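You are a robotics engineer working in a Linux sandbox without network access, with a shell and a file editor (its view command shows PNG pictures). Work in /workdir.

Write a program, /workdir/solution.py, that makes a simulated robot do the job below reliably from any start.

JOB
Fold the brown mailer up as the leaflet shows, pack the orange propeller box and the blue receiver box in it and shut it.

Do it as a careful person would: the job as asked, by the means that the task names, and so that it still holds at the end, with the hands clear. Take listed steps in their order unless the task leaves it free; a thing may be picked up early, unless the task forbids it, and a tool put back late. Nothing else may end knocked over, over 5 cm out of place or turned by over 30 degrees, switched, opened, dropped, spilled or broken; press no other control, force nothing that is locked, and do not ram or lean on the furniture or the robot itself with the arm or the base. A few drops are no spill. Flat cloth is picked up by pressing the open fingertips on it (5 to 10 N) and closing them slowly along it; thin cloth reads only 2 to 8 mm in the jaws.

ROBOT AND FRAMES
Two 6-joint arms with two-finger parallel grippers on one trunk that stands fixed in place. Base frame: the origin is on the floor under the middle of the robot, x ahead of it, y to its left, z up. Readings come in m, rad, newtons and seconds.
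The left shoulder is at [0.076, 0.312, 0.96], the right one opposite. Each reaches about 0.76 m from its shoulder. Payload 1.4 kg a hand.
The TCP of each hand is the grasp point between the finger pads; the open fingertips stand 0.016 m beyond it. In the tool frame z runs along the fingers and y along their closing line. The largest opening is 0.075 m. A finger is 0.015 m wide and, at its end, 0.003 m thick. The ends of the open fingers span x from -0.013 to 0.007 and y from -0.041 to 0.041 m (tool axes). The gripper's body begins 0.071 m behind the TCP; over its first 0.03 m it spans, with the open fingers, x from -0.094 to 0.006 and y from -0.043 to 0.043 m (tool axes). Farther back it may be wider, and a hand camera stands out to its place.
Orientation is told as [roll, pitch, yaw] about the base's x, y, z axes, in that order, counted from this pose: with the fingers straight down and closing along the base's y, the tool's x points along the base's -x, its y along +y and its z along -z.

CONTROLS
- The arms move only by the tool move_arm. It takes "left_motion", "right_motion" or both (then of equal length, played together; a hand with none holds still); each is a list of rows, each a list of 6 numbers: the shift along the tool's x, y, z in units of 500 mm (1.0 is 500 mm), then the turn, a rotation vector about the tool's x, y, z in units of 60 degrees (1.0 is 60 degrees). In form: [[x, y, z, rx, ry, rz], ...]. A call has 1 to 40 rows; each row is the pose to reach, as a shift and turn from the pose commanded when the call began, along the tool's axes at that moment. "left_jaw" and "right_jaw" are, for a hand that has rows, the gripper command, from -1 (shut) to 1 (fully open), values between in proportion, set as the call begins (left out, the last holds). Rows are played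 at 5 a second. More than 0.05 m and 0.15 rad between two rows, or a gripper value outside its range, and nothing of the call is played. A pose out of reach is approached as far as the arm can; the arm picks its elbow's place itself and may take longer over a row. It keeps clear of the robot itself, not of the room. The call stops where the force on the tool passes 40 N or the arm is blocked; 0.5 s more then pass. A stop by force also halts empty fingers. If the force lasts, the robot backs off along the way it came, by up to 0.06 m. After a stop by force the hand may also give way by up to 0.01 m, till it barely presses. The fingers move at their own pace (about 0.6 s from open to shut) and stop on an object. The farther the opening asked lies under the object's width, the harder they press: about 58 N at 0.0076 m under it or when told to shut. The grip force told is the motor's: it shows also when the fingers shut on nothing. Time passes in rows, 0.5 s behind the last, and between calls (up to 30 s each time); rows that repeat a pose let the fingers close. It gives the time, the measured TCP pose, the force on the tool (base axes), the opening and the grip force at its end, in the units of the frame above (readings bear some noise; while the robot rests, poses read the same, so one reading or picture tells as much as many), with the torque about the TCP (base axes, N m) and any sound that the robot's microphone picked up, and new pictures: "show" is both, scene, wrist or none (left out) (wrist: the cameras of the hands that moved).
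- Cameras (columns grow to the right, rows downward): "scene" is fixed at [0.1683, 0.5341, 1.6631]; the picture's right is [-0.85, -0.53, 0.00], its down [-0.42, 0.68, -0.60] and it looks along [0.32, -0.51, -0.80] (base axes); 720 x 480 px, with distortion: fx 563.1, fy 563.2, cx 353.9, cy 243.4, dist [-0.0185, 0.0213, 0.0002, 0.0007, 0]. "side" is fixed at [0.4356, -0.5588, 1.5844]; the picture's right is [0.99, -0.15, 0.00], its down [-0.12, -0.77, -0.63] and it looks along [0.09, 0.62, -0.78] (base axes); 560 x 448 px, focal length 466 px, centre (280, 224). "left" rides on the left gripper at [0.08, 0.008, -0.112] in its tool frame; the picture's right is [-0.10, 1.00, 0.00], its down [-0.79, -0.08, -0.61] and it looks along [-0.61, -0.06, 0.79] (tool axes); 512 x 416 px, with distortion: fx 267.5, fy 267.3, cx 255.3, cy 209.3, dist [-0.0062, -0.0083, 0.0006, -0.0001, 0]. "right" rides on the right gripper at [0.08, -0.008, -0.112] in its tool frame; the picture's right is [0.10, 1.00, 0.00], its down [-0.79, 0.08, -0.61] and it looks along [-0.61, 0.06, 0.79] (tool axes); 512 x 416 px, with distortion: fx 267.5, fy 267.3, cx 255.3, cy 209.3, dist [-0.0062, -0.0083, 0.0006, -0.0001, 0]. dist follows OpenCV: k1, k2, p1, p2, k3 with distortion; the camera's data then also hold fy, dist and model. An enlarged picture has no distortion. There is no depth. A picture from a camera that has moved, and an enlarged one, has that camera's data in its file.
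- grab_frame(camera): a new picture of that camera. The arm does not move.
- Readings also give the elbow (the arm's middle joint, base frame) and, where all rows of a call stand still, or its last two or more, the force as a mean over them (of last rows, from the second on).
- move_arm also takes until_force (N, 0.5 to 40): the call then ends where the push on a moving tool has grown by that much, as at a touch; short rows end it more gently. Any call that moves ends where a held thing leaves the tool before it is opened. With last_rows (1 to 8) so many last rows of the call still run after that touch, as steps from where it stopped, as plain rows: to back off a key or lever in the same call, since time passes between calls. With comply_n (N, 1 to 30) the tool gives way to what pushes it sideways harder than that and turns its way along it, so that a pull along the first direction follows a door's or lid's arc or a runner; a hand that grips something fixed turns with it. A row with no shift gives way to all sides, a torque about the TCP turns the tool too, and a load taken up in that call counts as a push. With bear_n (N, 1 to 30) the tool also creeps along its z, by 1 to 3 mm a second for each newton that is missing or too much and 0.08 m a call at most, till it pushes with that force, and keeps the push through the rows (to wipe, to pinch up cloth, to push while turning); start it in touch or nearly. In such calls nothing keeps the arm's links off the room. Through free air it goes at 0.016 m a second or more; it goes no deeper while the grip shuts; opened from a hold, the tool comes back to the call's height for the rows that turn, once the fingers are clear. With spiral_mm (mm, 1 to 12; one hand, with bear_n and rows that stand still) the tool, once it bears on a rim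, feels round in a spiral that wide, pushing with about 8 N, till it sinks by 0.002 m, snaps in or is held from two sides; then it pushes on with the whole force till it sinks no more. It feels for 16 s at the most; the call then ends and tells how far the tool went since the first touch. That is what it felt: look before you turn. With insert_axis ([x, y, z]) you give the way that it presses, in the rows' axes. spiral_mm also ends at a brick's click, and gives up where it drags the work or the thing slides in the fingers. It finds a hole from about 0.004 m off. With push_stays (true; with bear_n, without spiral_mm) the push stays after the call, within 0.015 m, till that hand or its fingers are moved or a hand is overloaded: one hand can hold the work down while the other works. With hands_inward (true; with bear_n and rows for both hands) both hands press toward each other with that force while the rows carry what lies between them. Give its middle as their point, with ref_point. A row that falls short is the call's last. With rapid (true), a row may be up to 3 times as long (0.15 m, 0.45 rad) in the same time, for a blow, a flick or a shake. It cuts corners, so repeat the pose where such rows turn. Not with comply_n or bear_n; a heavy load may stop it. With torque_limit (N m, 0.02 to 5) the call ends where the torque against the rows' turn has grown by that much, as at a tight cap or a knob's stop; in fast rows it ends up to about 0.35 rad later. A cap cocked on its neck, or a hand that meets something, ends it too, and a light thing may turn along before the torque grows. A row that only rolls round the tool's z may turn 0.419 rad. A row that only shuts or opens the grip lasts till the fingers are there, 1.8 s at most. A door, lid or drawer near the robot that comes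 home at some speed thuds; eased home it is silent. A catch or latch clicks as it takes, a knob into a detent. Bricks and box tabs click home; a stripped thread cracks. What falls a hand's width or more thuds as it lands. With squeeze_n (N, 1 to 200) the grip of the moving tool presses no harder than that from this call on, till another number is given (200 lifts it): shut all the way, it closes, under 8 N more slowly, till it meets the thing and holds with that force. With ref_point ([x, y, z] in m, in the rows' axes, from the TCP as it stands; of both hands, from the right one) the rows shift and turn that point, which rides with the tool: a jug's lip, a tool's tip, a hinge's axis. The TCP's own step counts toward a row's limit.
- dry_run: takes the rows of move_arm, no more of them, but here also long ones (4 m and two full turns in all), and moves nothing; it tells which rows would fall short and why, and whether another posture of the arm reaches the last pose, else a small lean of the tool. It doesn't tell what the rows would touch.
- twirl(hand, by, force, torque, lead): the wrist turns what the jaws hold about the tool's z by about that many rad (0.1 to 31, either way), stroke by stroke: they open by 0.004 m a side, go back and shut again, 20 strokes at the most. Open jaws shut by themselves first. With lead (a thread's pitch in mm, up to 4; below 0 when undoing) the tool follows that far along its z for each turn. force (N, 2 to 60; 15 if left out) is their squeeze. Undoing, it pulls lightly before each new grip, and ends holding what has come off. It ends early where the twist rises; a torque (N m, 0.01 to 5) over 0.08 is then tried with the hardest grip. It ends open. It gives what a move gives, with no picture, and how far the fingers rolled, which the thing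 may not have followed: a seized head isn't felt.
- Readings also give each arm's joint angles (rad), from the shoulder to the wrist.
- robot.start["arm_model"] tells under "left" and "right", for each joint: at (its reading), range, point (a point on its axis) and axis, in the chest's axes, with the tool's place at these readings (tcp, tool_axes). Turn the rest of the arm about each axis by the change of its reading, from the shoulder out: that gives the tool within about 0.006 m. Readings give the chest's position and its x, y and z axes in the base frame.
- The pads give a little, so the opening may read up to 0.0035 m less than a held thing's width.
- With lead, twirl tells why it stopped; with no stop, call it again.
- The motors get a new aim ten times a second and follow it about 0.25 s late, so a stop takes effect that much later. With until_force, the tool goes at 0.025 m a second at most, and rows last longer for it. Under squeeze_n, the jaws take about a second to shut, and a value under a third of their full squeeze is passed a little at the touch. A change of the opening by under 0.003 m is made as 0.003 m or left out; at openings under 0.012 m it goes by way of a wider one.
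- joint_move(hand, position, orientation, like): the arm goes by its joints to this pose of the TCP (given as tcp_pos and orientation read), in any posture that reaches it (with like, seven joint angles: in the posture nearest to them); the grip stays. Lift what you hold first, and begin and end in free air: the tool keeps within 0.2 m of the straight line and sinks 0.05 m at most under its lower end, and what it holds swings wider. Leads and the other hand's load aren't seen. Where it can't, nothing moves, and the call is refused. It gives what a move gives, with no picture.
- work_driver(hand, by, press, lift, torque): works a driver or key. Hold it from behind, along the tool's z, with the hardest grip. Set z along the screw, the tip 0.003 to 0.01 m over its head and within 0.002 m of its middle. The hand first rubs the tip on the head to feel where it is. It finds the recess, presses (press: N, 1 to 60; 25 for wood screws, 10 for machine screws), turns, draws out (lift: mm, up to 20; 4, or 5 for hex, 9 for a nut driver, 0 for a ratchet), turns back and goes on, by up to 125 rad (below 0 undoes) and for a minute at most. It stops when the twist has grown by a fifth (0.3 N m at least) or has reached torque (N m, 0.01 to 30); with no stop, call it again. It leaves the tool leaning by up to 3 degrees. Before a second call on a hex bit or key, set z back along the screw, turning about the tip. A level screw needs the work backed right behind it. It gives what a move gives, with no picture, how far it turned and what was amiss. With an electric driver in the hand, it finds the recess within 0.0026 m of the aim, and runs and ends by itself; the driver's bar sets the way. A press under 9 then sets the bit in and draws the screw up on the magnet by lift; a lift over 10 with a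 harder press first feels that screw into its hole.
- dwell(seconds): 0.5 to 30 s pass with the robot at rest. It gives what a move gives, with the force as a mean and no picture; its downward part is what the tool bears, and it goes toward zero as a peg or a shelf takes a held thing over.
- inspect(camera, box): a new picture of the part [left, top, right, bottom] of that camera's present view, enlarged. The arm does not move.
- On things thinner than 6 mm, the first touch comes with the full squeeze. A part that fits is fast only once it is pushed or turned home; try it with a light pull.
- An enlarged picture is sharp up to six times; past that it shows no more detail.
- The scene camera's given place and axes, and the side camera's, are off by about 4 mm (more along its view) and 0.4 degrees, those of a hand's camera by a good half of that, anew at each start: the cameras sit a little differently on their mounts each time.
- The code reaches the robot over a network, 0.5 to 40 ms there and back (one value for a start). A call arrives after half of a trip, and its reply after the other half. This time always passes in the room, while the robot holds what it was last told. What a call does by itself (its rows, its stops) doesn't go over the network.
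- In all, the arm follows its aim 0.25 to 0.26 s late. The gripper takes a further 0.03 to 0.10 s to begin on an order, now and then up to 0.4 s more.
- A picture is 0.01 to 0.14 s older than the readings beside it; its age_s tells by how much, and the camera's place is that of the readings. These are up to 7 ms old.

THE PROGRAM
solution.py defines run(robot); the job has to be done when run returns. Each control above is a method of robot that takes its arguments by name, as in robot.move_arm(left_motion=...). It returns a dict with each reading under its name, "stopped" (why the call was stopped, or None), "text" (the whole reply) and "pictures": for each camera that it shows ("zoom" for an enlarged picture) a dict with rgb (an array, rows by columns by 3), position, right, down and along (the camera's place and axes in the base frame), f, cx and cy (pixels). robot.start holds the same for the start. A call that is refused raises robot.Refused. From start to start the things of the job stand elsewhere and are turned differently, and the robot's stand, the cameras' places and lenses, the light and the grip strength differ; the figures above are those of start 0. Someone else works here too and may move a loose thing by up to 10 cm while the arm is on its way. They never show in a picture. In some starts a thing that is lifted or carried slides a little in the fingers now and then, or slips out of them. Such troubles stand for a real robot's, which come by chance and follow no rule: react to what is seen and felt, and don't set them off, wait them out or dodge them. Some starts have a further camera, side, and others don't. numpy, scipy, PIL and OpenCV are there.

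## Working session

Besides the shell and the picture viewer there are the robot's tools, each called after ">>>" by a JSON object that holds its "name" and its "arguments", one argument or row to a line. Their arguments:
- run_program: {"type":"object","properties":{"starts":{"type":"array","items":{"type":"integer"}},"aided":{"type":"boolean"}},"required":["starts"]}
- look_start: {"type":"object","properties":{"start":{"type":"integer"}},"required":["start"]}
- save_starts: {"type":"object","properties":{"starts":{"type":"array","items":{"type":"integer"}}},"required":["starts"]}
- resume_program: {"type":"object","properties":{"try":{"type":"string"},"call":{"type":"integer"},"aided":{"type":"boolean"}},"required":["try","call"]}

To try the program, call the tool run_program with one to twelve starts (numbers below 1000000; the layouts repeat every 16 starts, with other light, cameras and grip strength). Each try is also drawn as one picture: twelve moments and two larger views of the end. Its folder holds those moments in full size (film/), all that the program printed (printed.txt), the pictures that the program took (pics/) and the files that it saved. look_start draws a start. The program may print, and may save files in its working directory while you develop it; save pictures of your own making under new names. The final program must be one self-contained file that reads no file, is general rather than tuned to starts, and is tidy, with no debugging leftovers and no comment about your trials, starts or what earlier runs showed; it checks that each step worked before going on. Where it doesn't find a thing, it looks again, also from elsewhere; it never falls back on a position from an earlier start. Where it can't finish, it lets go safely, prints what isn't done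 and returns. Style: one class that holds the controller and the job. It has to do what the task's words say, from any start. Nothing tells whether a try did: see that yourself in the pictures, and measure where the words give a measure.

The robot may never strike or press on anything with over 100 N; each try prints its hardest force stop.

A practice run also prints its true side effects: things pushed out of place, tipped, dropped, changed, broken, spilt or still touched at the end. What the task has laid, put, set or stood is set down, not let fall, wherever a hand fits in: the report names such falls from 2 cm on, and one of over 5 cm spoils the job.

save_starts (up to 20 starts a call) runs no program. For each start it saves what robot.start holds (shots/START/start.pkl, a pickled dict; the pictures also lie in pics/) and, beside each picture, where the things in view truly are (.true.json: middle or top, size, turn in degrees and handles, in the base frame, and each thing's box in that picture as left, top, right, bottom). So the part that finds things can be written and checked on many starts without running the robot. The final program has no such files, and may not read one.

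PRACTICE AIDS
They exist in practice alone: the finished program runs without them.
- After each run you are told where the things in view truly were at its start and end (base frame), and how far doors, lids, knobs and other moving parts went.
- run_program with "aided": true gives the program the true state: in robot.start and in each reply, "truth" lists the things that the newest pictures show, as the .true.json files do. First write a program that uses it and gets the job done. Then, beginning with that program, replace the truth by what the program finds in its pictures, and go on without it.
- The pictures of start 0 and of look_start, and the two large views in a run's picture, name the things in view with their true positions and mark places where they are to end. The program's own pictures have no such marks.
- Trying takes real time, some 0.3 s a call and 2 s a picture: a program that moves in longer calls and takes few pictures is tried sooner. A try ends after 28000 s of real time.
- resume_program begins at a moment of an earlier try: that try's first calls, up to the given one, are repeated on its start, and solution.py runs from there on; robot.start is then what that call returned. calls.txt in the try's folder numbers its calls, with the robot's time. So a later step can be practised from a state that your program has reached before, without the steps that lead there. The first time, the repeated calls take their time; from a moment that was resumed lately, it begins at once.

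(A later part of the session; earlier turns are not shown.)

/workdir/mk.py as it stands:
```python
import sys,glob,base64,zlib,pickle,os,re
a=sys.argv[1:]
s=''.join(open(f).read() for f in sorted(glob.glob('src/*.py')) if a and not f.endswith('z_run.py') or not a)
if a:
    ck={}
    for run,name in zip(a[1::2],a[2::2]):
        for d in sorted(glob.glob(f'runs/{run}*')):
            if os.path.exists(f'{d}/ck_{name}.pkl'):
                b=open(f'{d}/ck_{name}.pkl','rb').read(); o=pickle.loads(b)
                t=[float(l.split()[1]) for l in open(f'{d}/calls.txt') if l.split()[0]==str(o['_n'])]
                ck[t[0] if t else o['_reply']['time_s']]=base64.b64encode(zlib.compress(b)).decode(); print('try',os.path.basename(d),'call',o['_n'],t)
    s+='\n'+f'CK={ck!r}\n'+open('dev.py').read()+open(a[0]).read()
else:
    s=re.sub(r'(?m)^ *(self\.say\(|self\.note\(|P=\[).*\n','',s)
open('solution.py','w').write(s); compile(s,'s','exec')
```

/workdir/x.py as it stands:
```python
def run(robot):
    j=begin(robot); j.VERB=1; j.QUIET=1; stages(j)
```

```bash
cd /workdir && cat src/f_steps.py
```

```text
    # ---------------------------------------------------------------- sliding the mailer

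    def slide(self, tracks):
        """Press the shut fingertips on a thing at the first point of each hand's track and draw it along the rest."""
        poses = {}
        for hand, track in tracks.items():
            way = track[-1] - track[-2]
            lag = way / np.linalg.norm(way) * min(14, 4 + np.linalg.norm(track[-1] - track[0]) / 2)
            track = np.vstack([track, track[-1] + np.outer([0.5, 1, 1, 1], lag)]) + [0, 0, 1.5]
            choices = [[hand_pose(point, SIDE[hand] * camera, lean) for point in track]
                       for lean in (0, 8, 16, 28, 40) for camera in (120, 90, 150, 65, 180)]
            poses[hand] = max(choices, key=lambda choice: min(0.1, self.reachable(hand, choice[::3])))
        self.travel({hand: shift(z=4) @ poses[hand][0] for hand in poses}, dict.fromkeys(poses, 0))
        self.play({hand: poses[hand][:1] * 4 + poses[hand] for hand in poses}, bear_n=4)
        self.glide({hand: [shift(z=60) @ self.aim[hand]] for hand in poses})
        for hand in poses:
            self.resync(hand)

    def places_toward(self, goal, pivot, share, count):
        """Poses of the mailer on a share of the way to the goal, turning about the pivot."""
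        way = apply(goal, pivot) - apply(self.mailer, pivot)
        swing = wrap(heading(goal[:, 0]) - heading(self.mailer[:, 0]))
        return [shift(*way * min(1, 2 * k if share < 1 else k)) @ self.mailer @ shift(*pivot) @ turn('z', swing * k)
                @ inv(shift(*pivot)) for k in np.linspace(0, share, count)]

    def placed(self, goal, slack=1.0):
        off = inv(goal) @ self.mailer
        return np.hypot(*off[:2, 3]) < 15 * slack and abs(heading(off[:, 0])) < 6 * slack

    def slide_blank(self, goal):
        """Draw and turn the flat blank with both hands to a pose in which both arms can work on it."""
        rows, columns = np.nonzero(cv2.distanceTransform(np.uint8(BLANK.chart >= 0), cv2.DIST_L2, 3)[::10, ::10] > 18)
        spots = np.c_[columns * 10 - 300, rows * 10 - 300, np.full(len(rows), CARD)]

        def usable(share):
            tracks = np.stack([apply(place, spots) for place in self.places_toward(goal, [0, 48, 0], share, 26)], 1)
            return {hand: tracks[(tracks[..., 0].min(1) > max(270, self.mat[0, 0] + 5)) &
                                 (np.hypot(tracks[..., 0] - 60, tracks[..., 1] - 300 * side).max(1) < 505)]
                    for hand, side in SIDE.items()}

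        for _ in self.until(lambda: self.placed(goal), 'the blank would not slide into place', 9):
            swing = abs(wrap(heading(goal[:, 0]) - heading(self.mailer[:, 0])))
            for share in np.array([1, 0.6]) / np.ceil(swing / 60 + 0.01):
                tracks = usable(share)
                apart = tracks['left'][:, None, ::5] - tracks['right'][None, :, ::5]
                score = np.minimum(apart[..., 1].min(2), 270) - 0.05 * np.abs(apart[..., 0]).max(2)
                if score.size and score.max() > 222:
                    left, right = np.unravel_index(score.argmax(), score.shape)
                    self.slide({'left': tracks['left'][left], 'right': tracks['right'][right]})
                    self.mailer = self.places_toward(goal, [0, 48, 0], share, 2)[-1]
                    break
            else:
                way = apply(goal, [0, 48, 0]) - apply(self.mailer, [0, 48, 0])
                starts = apply(self.mailer, spots)
                starts = starts[np.minimum(starts[:, 0], starts[:, 0] + way[0]) > max(270, self.mat[0, 0] + 5)]
                far = {hand: np.hypot(starts[:, 0] - 60, starts[:, 1] - 300 * side) for hand, side in SIDE.items()}
                hand = min(far, key=lambda hand: far[hand].min())
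                start = starts[(np.maximum(far[hand], 470) + 0.1 * np.linalg.norm(starts - self.mailer[:3, 3], axis=1)).argmin()]
                self.park(OTHER[hand])
                self.slide({hand: start + np.outer(np.linspace(0, 1, 26), way)})
                self.mailer = shift(*way) @ self.mailer
            self.watch(*SIDE, stray=30)

    def park(self, *hands):
        away = {hand: self.parked(hand) for hand in hands if np.abs(self.aim[hand] - self.parked(hand)).max() > 1}
        if away:
            self.travel(away)

    # ---------------------------------------------------------------- folding

    def crease(self, panel):
        """Frame on the table under a panel's crease in the flat blank, x pointing away from the middle."""
        return self.mailer @ BLANK.creases[panel][0]

    def across(self, crease, pad, out, lean, reach):
        """A hand that closes across a crease, its camera toward the robot and its fingers swung outward by `out`. The
        point `pad` lies on the closing line at the fingertips, `reach` outward of the middle."""
        side = -np.sign(crease[0, 1])
        middle = np.array(pad) - reach * np.array([cos(out), 0, sin(out)])
        return crease @ hand_pose(middle, 90 * side, lean, -side * out)

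    def hand_at(self, panel):
        """The hand on whose side a panel lies."""
        return 'left' if self.crease(panel)[1, 0] > 0 else 'right'

    def loosen(self, panel, along, length, lean, swing):
        """Raise a flat flap a little: one fingertip bears inside the crease while the other takes the flap's edge and
        swings it up."""
        hand, crease = self.hand_at(panel), self.crease(panel)
        self.travel({hand: self.across(crease, [length + 5.5, along, 6], -0.8, lean, 37.5)}, {hand: 75})
        with suppress(InterruptedError):
            self.press(hand, 20)
            self.move(hand, jaw=0, rest=7, squeeze_n=12)
            self.press(hand, 24)
            width, depth = self.opening(hand), self.aim[hand][2, 3] + 1
            inner = (inv(crease) @ self.tip(hand))[0, 3] - width / 2
            for out in range(3, swing + 1, 3):
                if self.opening(hand) > length:
                    self.move(hand, self.across(crease, [inner, along, depth], out, lean, -width / 2), pace=6, rest=0)
                    depth -= np.clip((27 - self.push(hand)) / 4, -1, 2)
            self.robot.dwell(seconds=4)
        self.say('loosened',hand[0],[panel],((0,0,0),200))
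        self.move(hand, shift(z=2) @ self.tip(hand), jaw=75, rest=4, squeeze_n=200)
        self.rise(hand, 40, rest=0)
        self.expect(panel, 10, 6)

    def hold(self, hand, pose, force):
        """Bear on the floor with shut fingers. That may draw the mailer along, so the other hand's camera looks again."""
        self.travel({hand: shift(z=7) @ pose}, {hand: 0})
        self.press(hand, force)
        self.look(OTHER[hand])

    def ramp(self, crease, angle, radius, along, out, beyond, width, lean=12):
        """The outer finger's pad on a flap's edge that stands at an angle, the fingertip `beyond` it."""
        edge = [radius * cos(angle), along, CARD + radius * sin(angle)]
        return self.across(crease, edge, out, lean, width / 2) @ shift(z=beyond)

    def fold_front(self):
        hand = self.hand_at('front')
        self.hold(OTHER[hand], self.across(self.crease('front'), [-87, 0, CARD], 32, 12, 0), 14)
        crease = self.crease('front')

        def pose(angle, radius):
            return self.ramp(crease, angle, radius, -22, np.interp(angle, [16, 50, 140], [-24, -28, -26]),
                             np.interp(angle, [26, 58, 90, 140], [12, 14, 11, 6]), 24)

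        self.travel({hand: self.across(crease, [62, -22, 3], -24, 12, 12)}, {hand: 24})
        self.move(hand, pose(26, 50), pace=6, rest=0)
        self.move(hand, *[pose(angle, np.interp(angle, [26, 60], [50, 53])) for angle in range(30, 143, 4)], pace=8)
        self.say('front on',hand[0],['front','left front ear'],((0,0,0),200))
        self.robot.dwell(seconds=12)
        self.move(hand, *[pose(angle, 55) for angle in range(134, 65, -6)], pace=8, rest=0)
        self.rise(hand, 45)
        self.rise(OTHER[hand], 30)
        self.expect('front', 90, 35)
        for end in SIDE:
            self.expect(end + ' front ear', -24, 12)

    def fold_back(self):
        hand = self.hand_at('back')
        self.hold(OTHER[hand], self.across(self.crease('back'), [-37, 0, CARD], 31, 12, 0), 17)
        crease = self.crease('back')
        P=['back','lid','tuck']; Z=((0,60,50),200)

        def under(angle, radius):
            return self.ramp(crease, angle, radius, 0, np.interp(angle, [3, 20, 45, 70], [-24, -28, -22, -4]),
                             np.interp(angle, [3, 15, 50], [8, 12, 20]), 40)

        def holding(angle, grip, back=0, lead=0):
            hinge = np.array([57 * cos(angle), 0, 57 * sin(angle) + CARD / 2])
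            return self.across(crease, hinge + grip * np.array([sin(back), 0, cos(back)]), -back, 12, lead)

        def leading(angle):
            return holding(angle, grip - np.interp(angle, [0, 20, 80, 104], [0, -2, -1, 3]),
                           np.interp(angle, [40, 90, 112, 140], [0, 18, 18, 0]), np.interp(angle, [0, 50, 95, 112, 138], [4, 18, 18, 8, 3]))

        def wall():
            return heading(apply(inv(crease) @ self.tip(hand), [0, 0, grip])[::2])

        edge = apply(inv(BLANK.creases['back'][0]) @ panel_frames(self.fold)['tuck'], [0, 260.5, -CARD])[::2]
        first, radius = max(2.8, heading(edge)), np.hypot(*edge)
        start = shift(*crease[:3, 0] * 13) @ under(first, radius)
        self.travel({hand: start @ shift(z=-first / 2)}, {hand: 40})
        self.move(hand, start, *[under(angle, radius - np.interp(angle, [3, 10, 70], [0, 2, 4])) for angle in np.arange(first, 71, 2.5)],
                  self.across(crease, [70, 0, 96], -2, 12, 20), pace=10)
        self.move(hand, holding(0, 88), jaw=0, rest=5)
        self.press(hand, 6)
        grip = self.tip(hand)[2, 3] - CARD / 2
        self.move(hand, *map(leading, range(0, 97, 4)), pace=6)
        self.say('96 %.0f'%wall(),hand[0],P,Z)
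        angle = 96
        while wall() < 106 and angle < 124:
            angle += 6
            self.move(hand, leading(angle), pace=6)
        away = self.across(crease, [-84, 0, 80], 31, 12, 0)
        self.move(OTHER[hand], away, shift(*crease[:3, 0] * -100) @ away)
        self.move(hand, *map(leading, range(angle + 4, 155, 4)), pace=6)
        self.say('back on',hand[0],P,Z)
        self.robot.dwell(seconds=12)
        self.move(hand, *[holding(angle, grip, (148 - angle) / 3) for angle in range(144, 91, -4)], pace=6)
        self.move(hand, jaw=45, rest=3)
        self.move(hand, self.aim[hand] @ shift(z=-95))
        for panel, angle, doubt in (('back', 87, 28), ('lid', -23, 28), ('tuck', 20, 15), ('left back ear', -20, 12),
                                    ('right back ear', -20, 12), ('left wing', 0, 5), ('right wing', 0, 5)):
            self.expect(panel, angle, doubt)

    def steer(self, goal, slack=1.0):
        """Take the front wall between the fingers and draw the mailer to a pose."""
        if self.placed(goal, slack):
            return
        for _ in self.until(lambda: self.placed(goal), 'the mailer would not turn into place', 6):
            lid = self.obstacles([])
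            lid = lid[np.abs(lid[:, 2]) > 70]
            grips = [(hand, hand_pose([30 * side, -51 - 45 * cos(self.fold['front']), 34], 90 - 90 * side, lean))
                     for hand in SIDE for side in (1, -1) for lean in (0, 15, 30)]
            grips = [(hand, grip) for hand, grip in grips if self.mailer[1, 1] * SIDE[hand] < 0.5
                     and self.apart(self.balls(hand, self.mailer @ grip, 44), lid) > 15]
            if not grips:
                return
            for share in (1, 0.6, 0.3):
                places = self.places_toward(goal, [0, 0, 0], share, 25)
                slacks = [self.reachable(hand, [shift(z=z) @ place @ grip for place in places[::6] for z in (0, 60)])
                          for hand, grip in grips]
                if max(slacks) > 0.05:
                    break
            hand, grip = grips[np.argmax(slacks)]
            self.park(OTHER[hand])
            self.travel({hand: shift(z=50) @ self.mailer @ grip}, {hand: 44})
            self.move(hand, self.mailer @ grip, pace=10)
            self.move(hand, jaw=0, rest=5)
            self.move(hand, *[shift(z=2.5) @ place @ grip for place in places], places[-1] @ grip, pace=8, rest=2)
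            self.move(hand, jaw=30, rest=4)
            self.rise(hand, 60)
            self.mailer = places[-1]
            self.watch(*SIDE, stray=14)

    def beside(self, hand, point, lean, out, reach=0.0):
        """A hand at its own end of the mailer, closing along X, with the camera toward the robot and the wrist tilted
        outward. The point's X counts outward; it lies on the closing line, `reach` inward of the fingertips' middle."""
        x, y, z = point
        side = SIDE[hand]
        return self.at([-side * (x + reach * cos(out)), y, z - reach * sin(out)], -90, lean, side * out)

    def hold_floor(self, hand, y=0):
        if self.tip(hand)[2, 3] > 15:
            self.stand_by(OTHER[hand], out=110)
            self.hold(hand, self.beside(hand, [14, y, CARD], 24, 22), 22)

    def fold_ear(self, hand, wall, last):
        """Sweep an ear inward with the shut fingertips, low down so that its wall hardly gives."""
        ear = f'{hand} {wall} ear'

        def pose(angle, behind=6):
            frame = panel_frames({**self.fold, ear: angle, wall: min(87, self.fold[wall]) - np.interp(angle, [90, 150], [0, 6])})[ear]
            x, y, z = apply(frame, [-SIDE[hand] * 119, 66 if wall == 'back' else -66, -behind])
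            return self.beside(hand, [abs(x), y, z], np.interp(angle, [0, 70], [14, 31 if wall == 'back' else 23]), 47)

        first = self.fold[ear] - 3
        start = pose(first, 20)
        self.travel({hand: start @ shift(z=-40)}, {hand: 0})
        self.move(hand, start, *map(pose, np.linspace(first, last, 18)), pace=8, rest=2)
        self.robot.dwell(seconds=6)
        self.move(hand, *map(pose, np.linspace(last, 60, 10)), pose(60) @ shift(z=-50), pace=10)
        self.say('ear off','',[wall,ear],((-SIDE[hand]*80,0,30),110))
        self.expect(ear, 86, 35)
        self.expect(wall, self.fold[wall] - 5, 8)

    def raise_side(self, hand):
        """Scoop the side flap up, then pinch it and break its upper crease, so that this crease leads in the roll."""
        crease = self.crease(hand + ' outer')

        def under(angle, radius, beyond):
            return self.ramp(crease, angle, radius, 0, np.interp(angle, [5, 40, 70], [-30, -34, -30]), beyond, 36, 20)

        def pinch(outer, slope, reach=0):
            top = [57 * cos(outer), -8 * crease[0, 1], CARD / 2 + 57 * sin(outer)]
            return self.across(crease, top, slope - 90, 20, reach) @ shift(z=3)

        P=[hand+' '+n for n in ('outer','top','inner','front ear','back ear')]+['front','back']; Z=((-SIDE[hand]*110,0,50),130)
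        self.travel({hand: self.across(crease, [123, 0, 3], -30, 20, 18)}, {hand: 36})
        self.move(hand, under(10, 116, 15), pace=5, rest=0)
        self.move(hand, *[under(angle, 116, 15) for angle in range(15, 71, 5)], pinch(62, 62, 16), pace=8)
        self.move(hand, pinch(62, 62), jaw=0, pace=4, rest=4, squeeze_n=20)
        self.move(hand, *[pinch(angle, angle) for angle in range(70, 95, 8)], pace=7, rest=4)
        self.say('up',hand[0],P,Z)
        self.move(hand, *[pinch(94 - 62 * k, 94 + 10 * k) for k in np.linspace(0, 1, 9)], pace=7, rest=2)
        self.say('bent',hand[0],P[:3],Z)
        self.move(hand, pinch(42, 86), jaw=40, pace=10, squeeze_n=200)
        self.move(hand, self.aim[hand] @ shift(z=-80))
        self.say('raised',hand[0],P,Z)
        for panel, angle in (('outer', 36), ('top', 37), ('inner', 10)):
            self.expect(f'{hand} {panel}', angle, 14)

    def square_wall(self, hand, wall):
        """Take an ear between the fingers and draw its wall upright."""
        ear, sign = f'{hand} {wall} ear', 1 if wall == 'back' else -1

        def pose(angle):
            frame = panel_frames({**self.fold, wall: angle, ear: 88})[ear]
            x, y, z = apply(frame, [-SIDE[hand] * 113, sign * 78, 0])
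            return self.beside(hand, [abs(x), y, z], 21 + sign * (angle - 80) / 2, 0)

        first = self.fold[wall]
        self.travel({hand: pose(first) @ shift(z=-45)}, {hand: 34})
        self.move(hand, pose(first), pace=10)
        self.move(hand, jaw=0, rest=5, squeeze_n=8)
        self.move(hand, *[shift(*self.mailer[:3, 1] * -sign * k * 9) @ pose(first + k * (94 - first)) for k in np.linspace(0, 1, 5)], pace=4, rest=3)
        P=[hand+' '+n for n in ('front ear','back ear')]+['front','back']
        self.move(hand, self.tip(hand), jaw=30, rest=3, squeeze_n=200)
        self.move(hand, self.aim[hand] @ shift(z=-45))
        self.say('levelled','',P,((-SIDE[hand]*80,0,50),110))
        self.expect(wall, 88, 8)

    def roll_side(self, hand):
        """Push the side flap up and over the ears with one finger, close the other on it, and draw its tab down."""
        def on_inner(outer, rolled, radius, out, width, behind=2.0):
            slope, top = outer + rolled, outer + min(90, 0.8 * rolled)
            x = 86 + 57 * cos(outer) + 4.7 * cos(top) + radius * cos(slope) + behind * sin(slope)
            z = CARD / 2 + 57 * sin(outer) + 4.7 * sin(top) + radius * sin(slope) - behind * cos(slope)
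            return self.beside(hand, [x, 0, z], 21, out, width / 2)

        P=[hand+' '+n for n in ('outer','top','inner','front ear','back ear')]+['front','back']; Z=((-SIDE[hand]*80,0,50),110)
        outer, rolled = self.fold[hand + ' outer'], self.fold[hand + ' top'] + self.fold[hand + ' inner']
        start = on_inner(outer, rolled, 38, 30, 60, 24)
        self.travel({hand: start @ shift(z=-30)}, {hand: 60})
        self.move(hand, start, on_inner(outer + 10, rolled + 3, 38, 30, 60, 8), on_inner(72, rolled + 5, 37, 28, 60, 4),
                  on_inner(86, max(50, rolled + 10), 36, 26, 60), on_inner(92, max(65, rolled + 15), 35, 24, 60),
                  on_inner(92, 80, 34, 22, 60), pace=7)
        for rolled, out, width in ((84, 21, 45), (104, 17, 41), (122, 13, 35), (138, 9, 28), (152, 5, 20)):
            self.move(hand, on_inner(91, rolled, 33, out, width), jaw=width, pace=6, rest=0)
        self.move(hand, self.beside(hand, [79, 0, 13], 21, 0), pace=6, rest=0)
        self.move(hand, self.beside(hand, [83, 0, 17], 21, 0), jaw=0, rest=6, squeeze_n=40)
        self.say('shut',hand[0],P,Z)
        clicks, height = self.clicks, self.tip(hand)[2, 3]
        self.move(hand, jaw=0, rest=2, squeeze_n=14)
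        for sink in (7, 11, 15, 18):
            if self.clicks == clicks:
                self.move(hand, self.beside(hand, [83, 0, height - sink], 21, 0), pace=3)
                self.say('z%d'%sink,hand[0],P[:3],Z)
        self.move(hand, shift(z=2) @ self.tip(hand), jaw=30, rest=3, squeeze_n=200)
        self.rise(hand, 70)
        self.say('off',hand[0],P,Z)
        for panel, sprung in (('outer', 51), ('top', 55), ('inner', 55)):
            self.expect(f'{hand} {panel}', 90, 4 if self.clicks > clicks else 16, sprung)
```

```bash
cd /workdir && cat src/g_pack.py src/h_shut.py src/y_job.py src/z_run.py
```

```text
    # ---------------------------------------------------------------- the two boxes

    def choose_carry(self, name, goals, cameras, leans):
        """The hand, its grip in the box's frame, and the box's poses at both ends, for the easiest carry to one of the goals."""
        obstacles, choices = self.obstacles([]), []
        for hand in SIDE:
            for camera in cameras:
                for rank, lean in enumerate(leans):
                    grip = hand_pose([0, 0, 4], camera, lean)
                    for start in (self.box[name], self.box[name] @ turn('z', 180)):
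                        for goal in goals:
                            slack = self.reachable(hand, [start @ grip, shift(z=45) @ start @ grip, goal @ grip, shift(z=70) @ goal @ grip])
                            if slack > 0.03 and self.gap(hand, shift(z=25) @ start @ grip, 75, obstacles) > -5:
                                choices.append((min(slack, 0.15) - 0.02 * rank + 1e-4 * SIDE[hand] * start[1, 3], hand, grip, start, goal))
        return max(choices, key=lambda choice: choice[0])[1:] if choices else None

    def carry(self, name, hand, grip, start, goal):
        """Pick a box up and set it down at the goal, or back where it was if it does not go down there. Tells whether it
        has arrived."""
        def held():
            return abs(self.opening(hand) - width + 1) < 4

        width, arrived = abs(grip[:2, 1]) @ BOXES[name][:2], False
        stops = [shift(z=24) @ start, shift(z=24) @ goal]
        if np.hypot(*(inv(self.mailer) @ goal)[:2, 3]) < 50:
            side = np.sign((inv(self.mailer) @ start)[0, 3])
            stops[1:] = [shift(*self.mailer[:3, 0] * side * away + [0, 0, height]) @ goal
                         for away, height in ((175, 24), (155, 72), (0, 72))]
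        way = [stops[0] @ grip, *self.swing(hand, *[stop @ grip for stop in stops])]
        self.travel({hand: shift(z=32) @ start @ grip}, {hand: 75})
        self.move(hand, start @ grip, pace=10, rest=2)
        self.move(hand, jaw=0, rest=6, squeeze_n=30)
        self.say('gripped '+name,hand[0],(),(apply(inv(self.mailer),start[:3,3]),130))
        if held():
            with suppress(InterruptedError):
                self.move(hand, *way, pace=25, rest=3)
                self.say('over '+name,hand[0],(),((0,0,50),130))
                if held():
                    self.move(hand, shift(z=-1) @ goal @ grip, pace=8, rest=2)
                    arrived = self.tip(hand)[2, 3] < 30
            self.say('down '+name,hand[0],(),((0,0,50),130))
            if held() and not arrived:
                nearest = cdist([self.tip(hand)[:3, 3]], [pose[:3, 3] for pose in way]).argmin()
                self.move(hand, *way[nearest::-1], start @ grip, pace=15, rest=2)
        self.move(hand, shift(z=1) @ self.tip(hand), jaw=min(75, max(width, self.opening(hand)) + 8), rest=3, squeeze_n=200)
        self.rise(hand, 80 - self.aim[hand][2, 3])
        return arrived

    def push_back(self, hand):
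        """Push the orange box against the back wall to make room in front of it."""
        def pose(y, z):
            return shift(*apply(self.mailer, [0, y, z]) - self.aim[hand][:3, 3]) @ self.aim[hand]

        self.move(hand, pose(-22, 60), jaw=0)
        self.move(hand, pose(-22, 8), pose(11, 8), pace=7, rest=2)
        self.say('pushed',hand[0],(),((0,0,50),130))
        self.move(hand, pose(-3, 10), pose(-3, 80))

    def fetch(self, name, goals, cameras, leans):
        """Bring a box to one of the goals. Returns the hand that carried it, or None if the box was only drawn nearer or
        was not where it had been."""
        choice = self.choose_carry(name, goals, cameras, leans)
        if not choice:
            top = self.box[name][:3, 3] + [0, 0, BOXES[name][2]]
            hand = 'left' if top[1] > self.mailer[1, 3] else 'right'
            self.park(OTHER[hand])
            self.slide({hand: np.linspace(top, [np.clip(top[0], 380, 500), self.bench[1, 3] + 270 * SIDE[hand], top[2]], 26)})
            return None
        hand, grip, start, goal = choice
        self.park(OTHER[hand])
        self.travel({hand: start @ grip @ shift(15, 0, -80)}, {hand: 75})
        if not self.find_box(name, [self.see(hand)]):
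            return None
        off = inv(start) @ self.box[name]
        swing = wrap(heading(off[:, 0]), 180)
        if np.hypot(*off[:2, 3]) > 20 or abs(swing) > 12:
            return None
        return hand if self.carry(name, hand, grip, start @ shift(*off[:2, 3]) @ turn('z', swing), goal) else None

    # ---------------------------------------------------------------- shutting

    def on_tuck(self, hand, lid, tuck, tilt, along=36):
        point = apply(panel_frames({**self.fold, 'lid': lid, 'tuck': tuck})['tuck'], [-SIDE[hand] * 18, 207.7 + along, 0])
        return self.at(point, 90 + 90 * SIDE[hand], 44, -SIDE[hand] * tilt)

    def hold_lid(self, hand):
        """Pinch the tuck flap, stand the lid upright and bear on it."""
        lid, tuck = self.fold['lid'], self.fold['tuck']
        tilt = max(15, lid + tuck)
        start = self.on_tuck(hand, lid, tuck, tilt)
        self.travel({hand: shift(z=40) @ start}, {hand: 50})
        self.move(hand, start, pace=10)
        self.move(hand, jaw=0, rest=6, squeeze_n=50)
        steps = [(lid + k * (-4 - lid), tilt + k * max(0, 28 - tilt)) for k in np.linspace(0, 1, 7)]
        self.move(hand, *[shift(z=-2.5) @ self.on_tuck(hand, lid, tilt - lid, tilt) for lid, tilt in steps], pace=6)
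        self.press(hand, 9, 12)
        self.say('borne',hand[0],['lid','tuck'],((0,60,110),130))
        self.expect('lid', -6, 8)
        self.expect('tuck', tilt + 12, 10)
        self.look(OTHER[hand])

    def fold_wing(self, hand, last):
        wing = hand + ' wing'

        def pose(angle, behind=6):
            x, y, z = apply(panel_frames({**self.fold, wing: angle})[wing], [-SIDE[hand] * 116, 165, -behind])
            return self.beside(hand, [abs(x), y, z], np.interp(angle, [0, 70], [14, 28]), 47)

        first = self.fold[wing] - 3
        start = pose(first, 22)
        self.travel({hand: start @ shift(z=-40)}, {hand: 0})
        P=[wing,'lid','tuck']; Z=((0,60,110),130)
        self.move(hand, start, *map(pose, np.linspace(first, last, 18)), pace=8, rest=2)
        self.robot.dwell(seconds=8)
        self.move(hand, *map(pose, np.linspace(last, 60, 10)), pose(60) @ shift(z=-50), pace=10)
        self.say('wing off','',P,Z)
        self.expect(wing, 88, 35)

    def free_lid(self, hand):
        self.move(hand, shift(z=1) @ self.tip(hand), jaw=50, rest=4, squeeze_n=200)
        self.move(hand, shift(z=15) @ self.aim[hand] @ shift(z=-40))
        self.expect('lid', min(-17, self.fold['lid']), 9)
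        self.expect('tuck', self.fold['tuck'], 12)

    def bend_tuck(self, hand):
        """Turn the pinched tuck flap down against the lid."""
        lid, tilt = self.fold['lid'], self.fold['lid'] + self.fold['tuck']
        steps = [(lid + k * (-25 - lid), tilt + k * (72 - tilt)) for k in np.linspace(0, 1, 12)]
        self.move(hand, *[shift(z=-4) @ self.on_tuck(hand, lid, tilt - lid, tilt) for lid, tilt in steps], pace=7)
        self.say('bent',hand[0],['lid','tuck'],((0,60,110),130))
        self.robot.dwell(seconds=5)
        self.move(hand, *[shift(z=-2) @ self.on_tuck(hand, -22, tilt + 22, tilt) for tilt in (66, 58, 50, 42)], pace=7)
        self.expect('lid', -23, 8)
        self.expect('tuck', 56, 12)

    def shut_lid(self, hand):
        """Bow lid and tuck flap down under the front fingertip, with the other hand as a stop behind the mailer, lead the
        flap in behind the front wall, and press the lid home with the rear finger."""
        def pose(panel, along, lid, tuck, tilt, reach, clear=2.5):
            point = apply(panel_frames({**self.fold, 'lid': lid, 'tuck': tuck})[panel], [0, 207.7 + along, -clear])
            return self.at(point + reach * np.array([0, cos(tilt), sin(tilt)]), 90 + 90 * SIDE[hand], 25, -SIDE[hand] * tilt)

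        def stop(behind):
            return self.beside(OTHER[hand], [12, 57 + behind, 16], 0, 50)

        P=['lid','tuck']; Z=((0,20,90),130)
        lid, tuck = self.fold['lid'], self.fold['tuck']
        start = pose('tuck', 41, lid, tuck, 15, 26, 14)
        self.travel({hand: shift(z=20) @ start}, {hand: 52})
        bow = [pose('tuck', np.interp(k, [0, 0.4], [40, 35]), np.interp(k, [0, 0.6, 1], [lid, (2 * lid + 2) / 3, 2]), tuck + k * (98 - tuck), 15, 26)
               for k in np.linspace(0, 1, 10)]
        self.move(hand, start, *bow, pace=6)
        self.say('bow2',hand[0],P,Z)
        self.travel({OTHER[hand]: stop(30) @ shift(z=-130)}, {OTHER[hand]: 0})
        self.move(OTHER[hand], stop(30), rest=0)
        self.move(OTHER[hand], stop(0), pace=6, rest=2)
        self.say('stop','lr',P,Z)
        lead = np.zeros(3)
        for rise, radius, tilt in ((64, 97, 15), (52, 95, 17), (40, 93, 20), (30, 92, 20), (24, 92, 20), (23, 92, 20), (14, 92, 20), (5, 92, 20), (5, 92, 10)):
            pad = [0, 51 - radius * cos(rise) + 26 * cos(tilt), 59.5 + radius * sin(rise) + 26 * sin(tilt)]
            goal = self.at(pad, 90 + 90 * SIDE[hand], 25, -SIDE[hand] * tilt)
            self.move(hand, shift(*lead) @ goal, pace=7)
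            lead[:2] += 0.7 * (goal - self.tip(hand))[:2, 3]
            self.say(rise,hand[0],P,Z)
        self.move(hand, pose('lid', -48, 71, 0, 0, -31), jaw=62, pace=7)
        self.move(hand, pose('lid', -48, 76, 0, 0, -37), jaw=75, pace=6)
        self.say('open',hand[0],P,Z)
        self.move(hand, pose('lid', -48, 90, 0, 0, -37), pace=5)
        self.press(hand, 10, 8)
        self.say('pressed',hand[0],P,Z)
        self.move(OTHER[hand], stop(30), stop(30) @ shift(z=-130))
        self.robot.dwell(seconds=8)
        self.rise(hand, 50)
        self.say('off',hand[0],P,Z)
        self.expect('lid', 90, 12, 50)
        self.expect('tuck', 89, 8, 55)

    # ---------------------------------------------------------------- the job

    @staticmethod
    def until(done, trouble, tries=3):
        """Count the tries of a step until its check holds."""
        for attempt in range(tries):
            if done():
                return
            yield attempt
        if not done():
            raise RuntimeError(trouble)

    def prepare(self):
        """Calibrate, and choose the blank's places: crosswise for front and back wall, then with the lid to the far side."""
        for _ in range(3):
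            self.find_blank()
            if self.calibrate():
                break
        else:
            raise RuntimeError('the cameras and the arms do not agree')
        middle = np.clip(self.mat[:, 1].mean(), -90, 55)
        lid_side = np.sign(middle + 15 * self.mailer[0, 0])
        place = shift(np.clip(self.mat[0, 0] + 130, 350, 415), lid_side * max(lid_side * middle - 76, -38))
        self.crosswise = place @ turn('z', 90 - 90 * lid_side)
        self.bench = shift(max(405, self.mat[0, 0] + 55), middle) @ turn('z', -90)

    def clear_way(self):
        """Move the boxes aside where they lie within the flat blank's reach."""
        def out_of_the_way(name):
            self.locate(name)
            return cdist(apply(self.box[name], BOX_SHEETS[name].points[BOX_SHEETS[name].rows[0]]), card).min() > 24

        places = [*self.places_toward(self.crosswise, [0, 48, 0], 0.999, 12), self.bench]
        card = np.vstack([apply(place, points) for place in places for points in (BLANK.points, [[0, 290, 0]])])
        self.locate('blue')
        for name, other in zip(BOXES, reversed(BOXES)):
            for _ in self.until(lambda: out_of_the_way(name), f'the {name} box is in the way', 5):
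                y = self.bench[1, 3] + 292 * np.sign(self.box[name][1, 3] - self.bench[1, 3])
                spots = [shift(np.clip(self.mat[0, 0] + x, 370, 540), y) for x in (90, 170, 250, 330)]
                spot = max(spots, key=lambda spot: min(125, np.linalg.norm(spot - self.box[other])))
                self.fetch(name, [spot], (0, 90) if name == 'blue' else (0,), (15, 5, 28, 38))
        self.watch(*SIDE)

    def lift_edge(self, panel, attempt=0):
        """Loosen a flap until a fingertip can get behind its edge; with each attempt that takes more."""
        hand = self.hand_at(panel)
        along, length, lean, swing, out = {'front': (-25, 57.2, 15, 24, 90), 'tuck': (0, 52.8, 15, 24, 190)}.get(
            panel, (15 * SIDE[hand], 56.1, 20, 30, 130))
        for _ in range(4):
            if self.outline()[list(FLAT).index(panel)][:, 2].max() > 7 + 4 * attempt:
                return
            self.loosen(panel, along, length, lean, swing)
            self.watch(hand, out=out)

    def raise_front(self):
        for attempt in self.until(lambda: self.fold['front'] > 70, 'the front wall is not up', 4):
            if not attempt or not self.placed(self.crosswise, 2.5):
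                self.slide_blank(self.crosswise)
            self.lift_edge('front', attempt)
            self.fold_front()
            self.watch(*SIDE)

    def raise_back(self):
        for attempt in self.until(lambda: self.fold['back'] > 68, 'the back wall is not up', 4):
            self.steer(self.crosswise, 2)
            self.watch(self.hand_at('back'), out=190)
            self.lift_edge('tuck', attempt)
            self.fold_back()
            self.watch(*SIDE, out=100, height=50)

    def fold_ears(self):
        self.steer(self.bench)
        for hand in SIDE:
            self.lift_edge(hand + ' inner')
        for hand in SIDE:
            for wall in ('back', 'front'):
                for _ in self.until(lambda: self.fold[f'{hand} {wall} ear'] > 72, f'the {hand} {wall} ear is not in'):
                    self.hold_floor(OTHER[hand], -20)
                    self.fold_ear(hand, wall, 146)
                    self.watch(hand)

    def raise_sides(self):
        self.steer(self.bench, 3)
        for hand in ('right', 'left'):
            for attempt in self.until(lambda: self.fold[hand + ' top'] > 22 < self.fold[hand + ' outer'], f'the {hand} side wall is not up'):
                self.hold_floor(OTHER[hand])
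                self.lift_edge(hand + ' inner', attempt)
                self.raise_side(hand)
                self.watch(hand, out=100)

    def roll_sides(self):
        self.steer(self.bench, 3.5)
        for hand in SIDE:
            for _ in self.until(lambda: self.fold[hand + ' top'] + self.fold[hand + ' inner'] > 165, f'the {hand} wall is not locked', 4):
                self.hold_floor(OTHER[hand])
                for wall in ('front', 'back'):
                    if self.fold[wall] < 83:
                        self.square_wall(hand, wall)
                        self.watch(hand, out=100)
                self.roll_side(hand)
                self.watch(hand, out=100)
        for panel in set(self.doubt) - {'lid', 'tuck', 'left wing', 'right wing'}:
            self.fold[panel] = self.otherwise[panel] = 90.0
            del self.doubt[panel]

    def packed(self, name):
        """Whether a camera sees a good part of the box's top within the mailer's walls."""
        views = self.paint(self.watch(*SIDE), name)
        inside = apply(self.mailer, np.mgrid[-78:79:2, -48:49:2, 18:19].reshape(3, -1).T)
        self.note('packed', name, [4 * np.sum(sample(view.colour * view.free, project(view, inside)) > 0.5) / BOXES[name][:2].prod() for view in views])
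        return max(4 * np.sum(sample(view.colour * view.free, project(view, inside)) > 0.5) for view in views) > 0.25 * BOXES[name][:2].prod()

    def pack(self):
        for name, y, cameras, leans in (('orange', 9, (0, 180), (15, 5, 28, 36)), ('blue', -15, (-90,), (21, 15, 26))):
            for _ in self.until(lambda: self.packed(name), f'the {name} box is not packed', 6):
                self.steer(self.bench, 3)
                self.locate(name)
                hand = self.fetch(name, [self.mailer @ shift(0, y, CARD)], cameras, leans)
                if hand and name == 'orange':
                    self.push_back(hand)

    def shut(self):
        place, high = shift(405, np.clip(self.bench[1, 3], -75, -30)) @ turn('z', -90), {'out': 90, 'height': 60}
        for _ in self.until(lambda: self.fold['lid'] > 84, 'the lid is not shut', 1):
            self.steer(place)
            for hand in ('right', 'left'):
                for _ in self.until(lambda: self.fold[hand + ' wing'] > 78, f'the {hand} wing is not in'):
                    self.stand_by(hand, **high)
                    self.hold_lid(OTHER[hand])
                    self.fold_wing(hand, 149)
                    self.stand_by(hand, **high)
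                    if hand == 'left':
                        self.bend_tuck('right')
                    self.free_lid(OTHER[hand])
                    self.watch(*SIDE, **high)
            self.steer(place, 2)
            self.park('left')
            self.shut_lid('right')
            self.watch(*SIDE)

    def recover(self):
        """Let go and find the mailer anew, whatever has become of it."""
        self.let_go()
        self.doubt = {panel: 20.0 for panel in list(FLAT)[1:] if self.fold[panel] != 90}
        for _ in self.vantages():
            with suppress(InterruptedError):
                self.look(*SIDE, stray=20)
                return self.watch(*SIDE, out=120, height=50)
        raise RuntimeError('the mailer is not to be seen')

    def work_through(self, stage):
        for attempt in range(4):
            try:
                if attempt:
                    self.recover()
                return stage()
            except InterruptedError as cause:
                self.note('interrupted', cause)
                trouble = cause
        raise RuntimeError(trouble)

    def run(self):
        stages = {self.prepare: 'finding the mailer', self.clear_way: 'making room', self.raise_front: 'the front wall',
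                  self.raise_back: 'the back wall', self.fold_ears: 'the ears', self.raise_sides: 'the outer side walls',
                  self.roll_sides: 'the inner side walls', self.pack: 'packing', self.shut: 'shutting the lid'}
        try:
            for stage in list(stages):
                self.work_through(stage)
                del stages[stage]
        except (RuntimeError, self.robot.Refused) as trouble:
            print(f'Stopped, as {trouble}. Not done: {", ".join(stages.values())}.')
            with suppress(InterruptedError, self.robot.Refused):
                self.let_go()
        with suppress(InterruptedError, self.robot.Refused):
            self.park(*SIDE)


def run(robot):
    MailerJob(robot).run()
```

```bash
cd /workdir && cat dev.py && python mk.py x.py && ls runs | tail -8
```

```text
# ---- development harness
import pickle, base64, zlib, time
from scipy.spatial import cKDTree
np.set_printoptions(precision=1,suppress=True,linewidth=200)
class Proxy:
    def __init__(s,r,n=0): s.dry=0; s._r=r; s.n=n; s.start=r.start; s.Refused=r.Refused; s.truth={}; s.note(r.start)
    def note(s,o):
        for t in o.get('truth',[]) if isinstance(o,dict) else []: s.truth[t['name']]=t
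    def __getattr__(s,k):
        f=getattr(s._r,k)
        def g(**kw):
            if k=='move_arm' and getattr(s,'dry',0):
                t=s._r.dry_run(**{a:b for a,b in kw.items() if a.endswith('motion')})['text']; s.n+=1
                if 'short' in t and 'no row' not in t.lower(): print('DRY',s.n,'gap',round(s.dry),t[:150])
            s.n+=1; o=f(**kw); s.note(o)
            if k in('inspect','grab_frame'): s.pic=o['pictures']['zoom' if k=='inspect' else kw['camera']]
            if k=='move_arm':
                if o['stopped']: print('STOP',s.n,o['stopped'][:150])
                elif not o['text'].startswith('time_s'): print('NOTE',s.n,o['text'].split('time_s')[0][:250])
                for w in ('click','thud','crack','sound'):
                    if w in o['text']: i=o['text'].find(w); print('SOUND',s.n,o['text'][max(0,i-30):i+50].replace('\n',' ')); break
            return o
        return g
def _i(v): return ','.join(str(round(float(x))) for x in v)
def tname(n):
    return 'brown mailer '+{'front':'front wall','back':'back wall','tuck':'tuck flap'}.get(n,n).replace('outer','outer wall').replace('inner','inner wall').replace(' top',' wall top').replace('wing','lid wing')
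def _box(lo,hi,st):
    g=[np.linspace(a,b,max(2,int(np.ceil((b-a)/st))+1)) for a,b in zip(lo,hi)]
    P=np.stack(np.meshgrid(*g,indexing='ij'),-1).reshape(-1,3); return P[((P==lo)|(P==hi)).any(1)]
def _cyl(a,b,r,st):
    a,b=np.array(a,float),np.array(b,float); d=b-a; L=np.linalg.norm(d); d/=L
    u=np.cross(d,[.3,.5,.81]); u/=np.linalg.norm(u); v=np.cross(d,u); t=np.linspace(0,2*np.pi,int(2*np.pi*r/st)+1)[:-1]
    ring=np.outer(np.cos(t),u)+np.outer(np.sin(t),v)
    return np.vstack([a+d*s+ring*r for s in np.linspace(0,L,int(L/st)+2)]+[a+ring[::2]*r/2,b+ring[::2]*r/2,[a,b]])
def _fing():
    P=[]
    for d in np.r_[0,3,7,np.arange(12,85,6)]:
        x0=np.interp(d,[0,16,40,58,68,72,90],[-8,-20,-40,-60,-90,-95,-95]); x1=np.interp(d,[0,30],[4.5,6]); t=np.interp(d,[0,30,75,90],[3,9.5,25,25])
        for x in np.linspace(x0,x1,int((x1-x0)/7)+2):
            tt=3+(t-3)*np.clip((x-x0)/(-20-x0+1e-9),.45,1) if x<-20 else t
            P+=[(x,0,-d),(x,tt,-d)]+([(x,tt/2,-d)] if tt>10 and x in(x0,x1) else [])
    return np.array(P)
_F=_fing()
_B={sg:np.vstack([_box([-94,-43,-101],[6,43,-87],10),_cyl([-48,0,-101],[-48,0,-206],30,11),_box([-104,-15,-128],[-80,15,-91],10),_box([-15,-6+8*sg,-135],[66,6+8*sg,-123],12),_box([66,-13+8*sg,-146],[97,13+8*sg,-115],10)]) for sg in(1,-1)}
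def cloud(j,h,T,w,arm=True):
    P=apply(T,np.vstack([_F+[0,w/2,0],(_F+[0,w/2,0])*[1,-1,1],_B[SIDE[h]]]))
    if not arm: return P
    S,E,G,W,_=j.links(h,j.solve(h,T)[0]); y=S[:3,1]; A=lambda F,*p:apply(F,p)
    return np.vstack([P,_cyl(A(G,25,0,-74),A(G,90,0,-74),33,14),_cyl(A(G,35,0,-44),G[:3,3],30,16),_cyl(G[:3,3]-y*42,G[:3,3]+y*42,36,16),_cyl(G[:3,3],A(E,-60,0,0),36,20),_cyl(E[:3,3]-y*50,E[:3,3]+y*50,50,22)])
PANELS={n:(a,b,c,np.c_[o,np.zeros(len(o))]) for n,(a,b,c,o) in mailer_panels().items()}
def pframes(ang):
    T={}
    for n,(par,c,a,_) in PANELS.items():
        H=turn('z',a)@shift(c); T[n]=shift(z=.75) if par is None else T[par]@H@turn('y',-ang.get(n,0))@inv(H)
    return T
def polydist(P,poly):
    a=poly[:,:2]; b=np.roll(a,-1,0); d=b-a; v=P[:,None,:2]-a
    t=np.clip((v*d).sum(-1)/(d*d).sum(-1),0,1); e=np.linalg.norm(v-t[...,None]*d,axis=-1).min(1)
    cr=((a[:,1]>P[:,None,1])!=(b[:,1]>P[:,None,1]))&(v[...,0]<v[...,1]*d[:,0]/(d[:,1]+1e-12))
    return np.hypot(np.where(cr.sum(1)%2,0,e),P[:,2])
def shelfgap(P):
    e=np.stack([P[:,0]-172,P[:,2]-155],1); return (np.linalg.norm(np.maximum(e,0),axis=1)+np.minimum(e.max(1),0)).min()
def cardgap(j,P,ang,lim=12):
    T=pframes(ang); g={n:polydist(apply(inv(j.mailer@T[n]),P),PANELS[n][3]).min() for n in PANELS}
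    return {n:round(float(v)) for n,v in g.items() if v<lim}
class Dev(MailerJob):
    AIDED=True; CHECK=True
    def play(s,paths,jaws=None,**o):
        if s.CHECK:
            n=max(map(len,paths.values())); w={h:(jaws or {}).get(h,s.opening(h)) for h in SIDE}; lo=dict(gap=999,shelf=999,slack=9)
            for i in sorted({*range(0,n,3),n-1}):
                T={h:paths[h][min(i,len(paths[h])-1)] if h in paths else s.aim[h] for h in SIDE}
                P={h:cloud(s,h,T[h],w[h]) for h in SIDE}
                lo['gap']=min(lo['gap'],cKDTree(P['left']).query(P['right'][::2],distance_upper_bound=60)[0].min())
                for h in paths: lo['shelf']=min(lo['shelf'],shelfgap(P[h])); lo['slack']=min(lo['slack'],s.joints_for(h,T[h])[1])
            s.robot.dry=lo['gap']<45 and lo['gap']
            if lo['gap']<12 or lo['shelf']<3 or lo['slack']<.02: print('WARN',s.robot.n+1,list(paths),{k:round(float(v),2) for k,v in lo.items()})
        r=MailerJob.play(s,paths,jaws,**o)
        for h in paths:
            e=s.tip(h)[:3,3]-s.aim[h][:3,3]
            if np.linalg.norm(e)>20 and len(paths[h])>1 and paths[h][-1] is paths[h][-2]: print('FAR',s.robot.n,h,e,np.round(s.reply[h+'_force']))
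        return r
    def usecal(s,st):
        for h in SIDE:
            c=CAL[st,h]; tool=shift(z=-16)@twist(np.r_[np.array(c['tp'])*1000,c['tr']])@shift(z=16)
            s.error[h]=np.r_[c['off'],c['sag'],untwist(tool),np.array(c['bp'])*1000,c['br']]; s.aim[h]=s.true_pose(h,s.command[h])
    def zoom(s,p=(0,0,30),half=150,cam=None):
        cam=cam or getattr(s,'CAM','scene'); pics=s.__dict__.setdefault('_pics',{})
        if cam not in pics: pics[cam]={k:v for k,v in s.robot.grab_frame(camera=cam)['pictures'][cam].items() if k!='rgb'}
        c=pics[cam]; d=(apply(s.mailer,p)+[0,0,740])/1000-c['position']; z=d@c['along']; u,v=c['f']*(d@c['right'])/z+c['cx'],c['f']*(d@c['down'])/z+c['cy']; r=c['f']*half/1000/z
        W,H=(720,480) if cam=='scene' else (560,448)
        return s.robot.inspect(camera=cam,box=[int(max(0,u-r)),int(max(0,v-r)),int(min(W,u+r)),int(min(H,v+r))])
    def true_state(s):
        t=s.robot.truth; m=t['brown mailer']
        return shift(m['centre'][0]*1000,m['centre'][1]*1000)@turn('z',m['yaw']),{n:t[tname(n)]['now'] if tname(n) in t else 0. for n in PANELS}
    def true_boxes(s):
        for n,k in (('orange','orange propeller box'),('blue','blue receiver box')):
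            t=s.robot.truth[k]; s.box[n]=shift(t['centre'][0]*1000,t['centre'][1]*1000,t['foot_top_z'][0]*1000-740)@turn('z',t['yaw'])
    def boxes(s):
        s.true_boxes(); M=s.true_state()[0]
        print({n:((inv(M)@b)[:3,3].round().tolist(),round(heading((inv(M)@b)[:,0]))) for n,b in s.box.items()})
    def cheat(s,*a,**k):
        s.zoom(*a,**k); s.mailer,s.fold=s.true_state()
    def say(s,tag,hands='',parts=(),pic=None):
        if not getattr(s,'VERB',0): return
        if pic is not None: s.zoom(*pic)
        out=[s.robot.n,tag]
        for h in SIDE:
            if h[0] in hands:
                p=s.local_tip(h)[:3,3]; out+=[h[0],_i(p),'e',_i(p-(inv(s.mailer)@s.aim[h])[:3,3]),'F',_i(s.mailer[:3,:3].T@s.reply[h+'_force']),'w',round(s.opening(h))]
        if parts and 'brown mailer' in s.robot.truth:
            M,f=s.true_state(); D=inv(s.mailer)@M; out+=['|',_i([f[n] for n in parts]),'|',_i([*D[:2,3],heading(D[:,0]),s.robot.truth['brown mailer']['tilt']])]
        for n,k in (('orange','orange propeller box'),('blue','blue receiver box')):
            if str(tag).endswith(n) and k in s.robot.truth: t=s.robot.truth[k]; out+=['box',_i(apply(inv(s.tip('left' if hands=='l' else 'right')),np.array(t['centre'])*1000-[0,0,740])),'tilt',t.get('tilt')]
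        print(*out)
    def check(s,name):
        d={k:v for k,v in s.__dict__.items() if k not in('robot','reply','start','fixed')}; d['_fixed']={c:_strip(v) for c,v in s.fixed.items()}; d['_shape']={c:v.free.shape for c,v in s.fixed.items()}; d['_n']=s.robot.n; d['_reply']={k:v for k,v in s.reply.items() if k not in('pictures','truth','text')}; d['_truth']=s.robot.truth
        pickle.dump(d,open(f'ck_{name}.pkl','wb')); print('CK',name,s.robot.n,'t',s.reply['time_s'])
def begin(robot,cls=None):
    if not CK: return (cls or Dev)(Proxy(robot))
    j=object.__new__(cls or Dev); j.robot=Proxy(robot); j.reply=robot.dwell(seconds=.5); restore(j,pickle.loads(zlib.decompress(base64.b64decode(CK[min(CK,key=lambda t:abs(t+.6-j.reply['time_s']))])))); j.robot.n+=1; return j
def restore(j,d):
    j.robot.n=d.pop('_n'); j.robot.truth=d.pop('_truth'); j.fixed=d.pop('_fixed'); last=d.pop('_reply')
    if 'left_tcp_pos' not in j.reply: j.reply=last
    for c,sh in d.pop('_shape').items(): j.fixed[c].light=j.fixed[c].free=np.ones(sh,np.float32)
    j.__dict__.update(d)
def _strip(v): return SimpleNamespace(**{k:x for k,x in v.__dict__.items() if k in('camera','given','pose','focal','centre','call','pic')})
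def _see(s,*a):
    v=MailerJob.see(s,*a); v.call=s.robot.n; p=s.robot.pic; v.pic={**p,'rgb':cv2.imencode('.jpg',p['rgb'],[cv2.IMWRITE_JPEG_QUALITY,94,cv2.IMWRITE_JPEG_SAMPLING_FACTOR,cv2.IMWRITE_JPEG_SAMPLING_FACTOR_444])[1]}; return v
def _note(s,kind,*a):
    t=s.robot.truth
    if kind=='box':
        name,score,found=a; k={'orange':'orange propeller box','blue':'blue receiver box'}[name]; o=[]
        if k in t: o=[s.box[name][:2,3]-np.array(t[k]['centre'][:2])*1000,round(wrap(heading(s.box[name][:,0])-t[k]['yaw'],180))]
        print(s.robot.n,'box',name,'%.2f %.2f'%(score,found),*o)
    if kind=='interrupted': print(s.robot.n,'INTERRUPTED',a[0],[f'{f.name}:{f.lineno}' for f in traceback.extract_tb(a[0].__traceback__)][1:6])
    if kind=='packed': print(s.robot.n,'packed',a[0],_i(np.array(a[1])*100))
    if kind=='sight': s.__dict__.setdefault('_q',[]).append(f'{a[0].camera[:2]}{a[1]*100:.0f}')
    if kind=='cal':
        print('sights',len(s._q),'worst',sorted(s._q,key=lambda q:q[2:])[:3]); s._q=[]
        pickle.dump(dict(sights=[(_strip(v),p,w) for v,p,w in a[0]],apexes=a[1],mailer=s.mailer,mat=s.mat,seat=s.seat,skew=s.skew,truth=t),open('cal_%d.pkl'%s.robot.n,'wb'))
    if kind=='look':
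        views,stray,fit=a; found,pose,fold=fit.found,fit.pose,fit.fold; o=[]
        d={k:v for k,v in s.__dict__.items() if k not in('robot','fixed')}; d['reply']={k:v for k,v in s.reply.items() if k not in('pictures','truth','text')}
        pickle.dump(dict(state=d,views=[_strip(v) for v in views],stray=stray,truth=t),open('look_%d.pkl'%s.robot.n,'wb'))
        if 'brown mailer' in t:
            M,f=s.true_state(); D=inv(M)@pose; e={n:round(fold[n]-f[n]) for n in f if abs(fold[n]-f[n])>(8 if 'ear' in n else 5)}
            o=[D[:2,3],round(heading(D[:,0])),e or '']
        if not getattr(s,'QUIET',0) or found<.4 or stray==45 or o and (o[2] or np.abs(o[0]-s.__dict__.setdefault('_off',o[0])).max()>3): print(s.robot.n,'look',''.join(v.camera[1] for v in views),'%.2f'%found,*o)
Dev.see=_see; Dev.note=_note
STAGES=['prepare','clear_way','raise_front','raise_back','fold_ears','raise_sides','roll_sides','pack','shut']
import builtins,traceback
def print(*a,**k):
    if __name__=='__main__': return builtins.print(*a,**k)
    with open('log.txt','a') as f: builtins.print(*a,file=f)
def stages(j,first=0,last=9):
    s=None
    try:
        for s in STAGES[first:last]:
            j.work_through(getattr(j,s)); j.check(s)
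        if last==9: j.park(*SIDE)
        builtins.print('OK')
    except RuntimeError as e: print('UNFINISHED',e); builtins.print('UNFINISHED',s,e)
    except Exception: print(traceback.format_exc()); builtins.print('CRASH',s,traceback.format_exc()[-300:])
    print({n.replace('left ','L').replace('right ','R'):round(v) for n,v in j.true_state()[1].items() if abs(v)>2})
071_start3
072_start2
073_start3
074_start3
075_start1
075_start2
075_start3
075_start4
```

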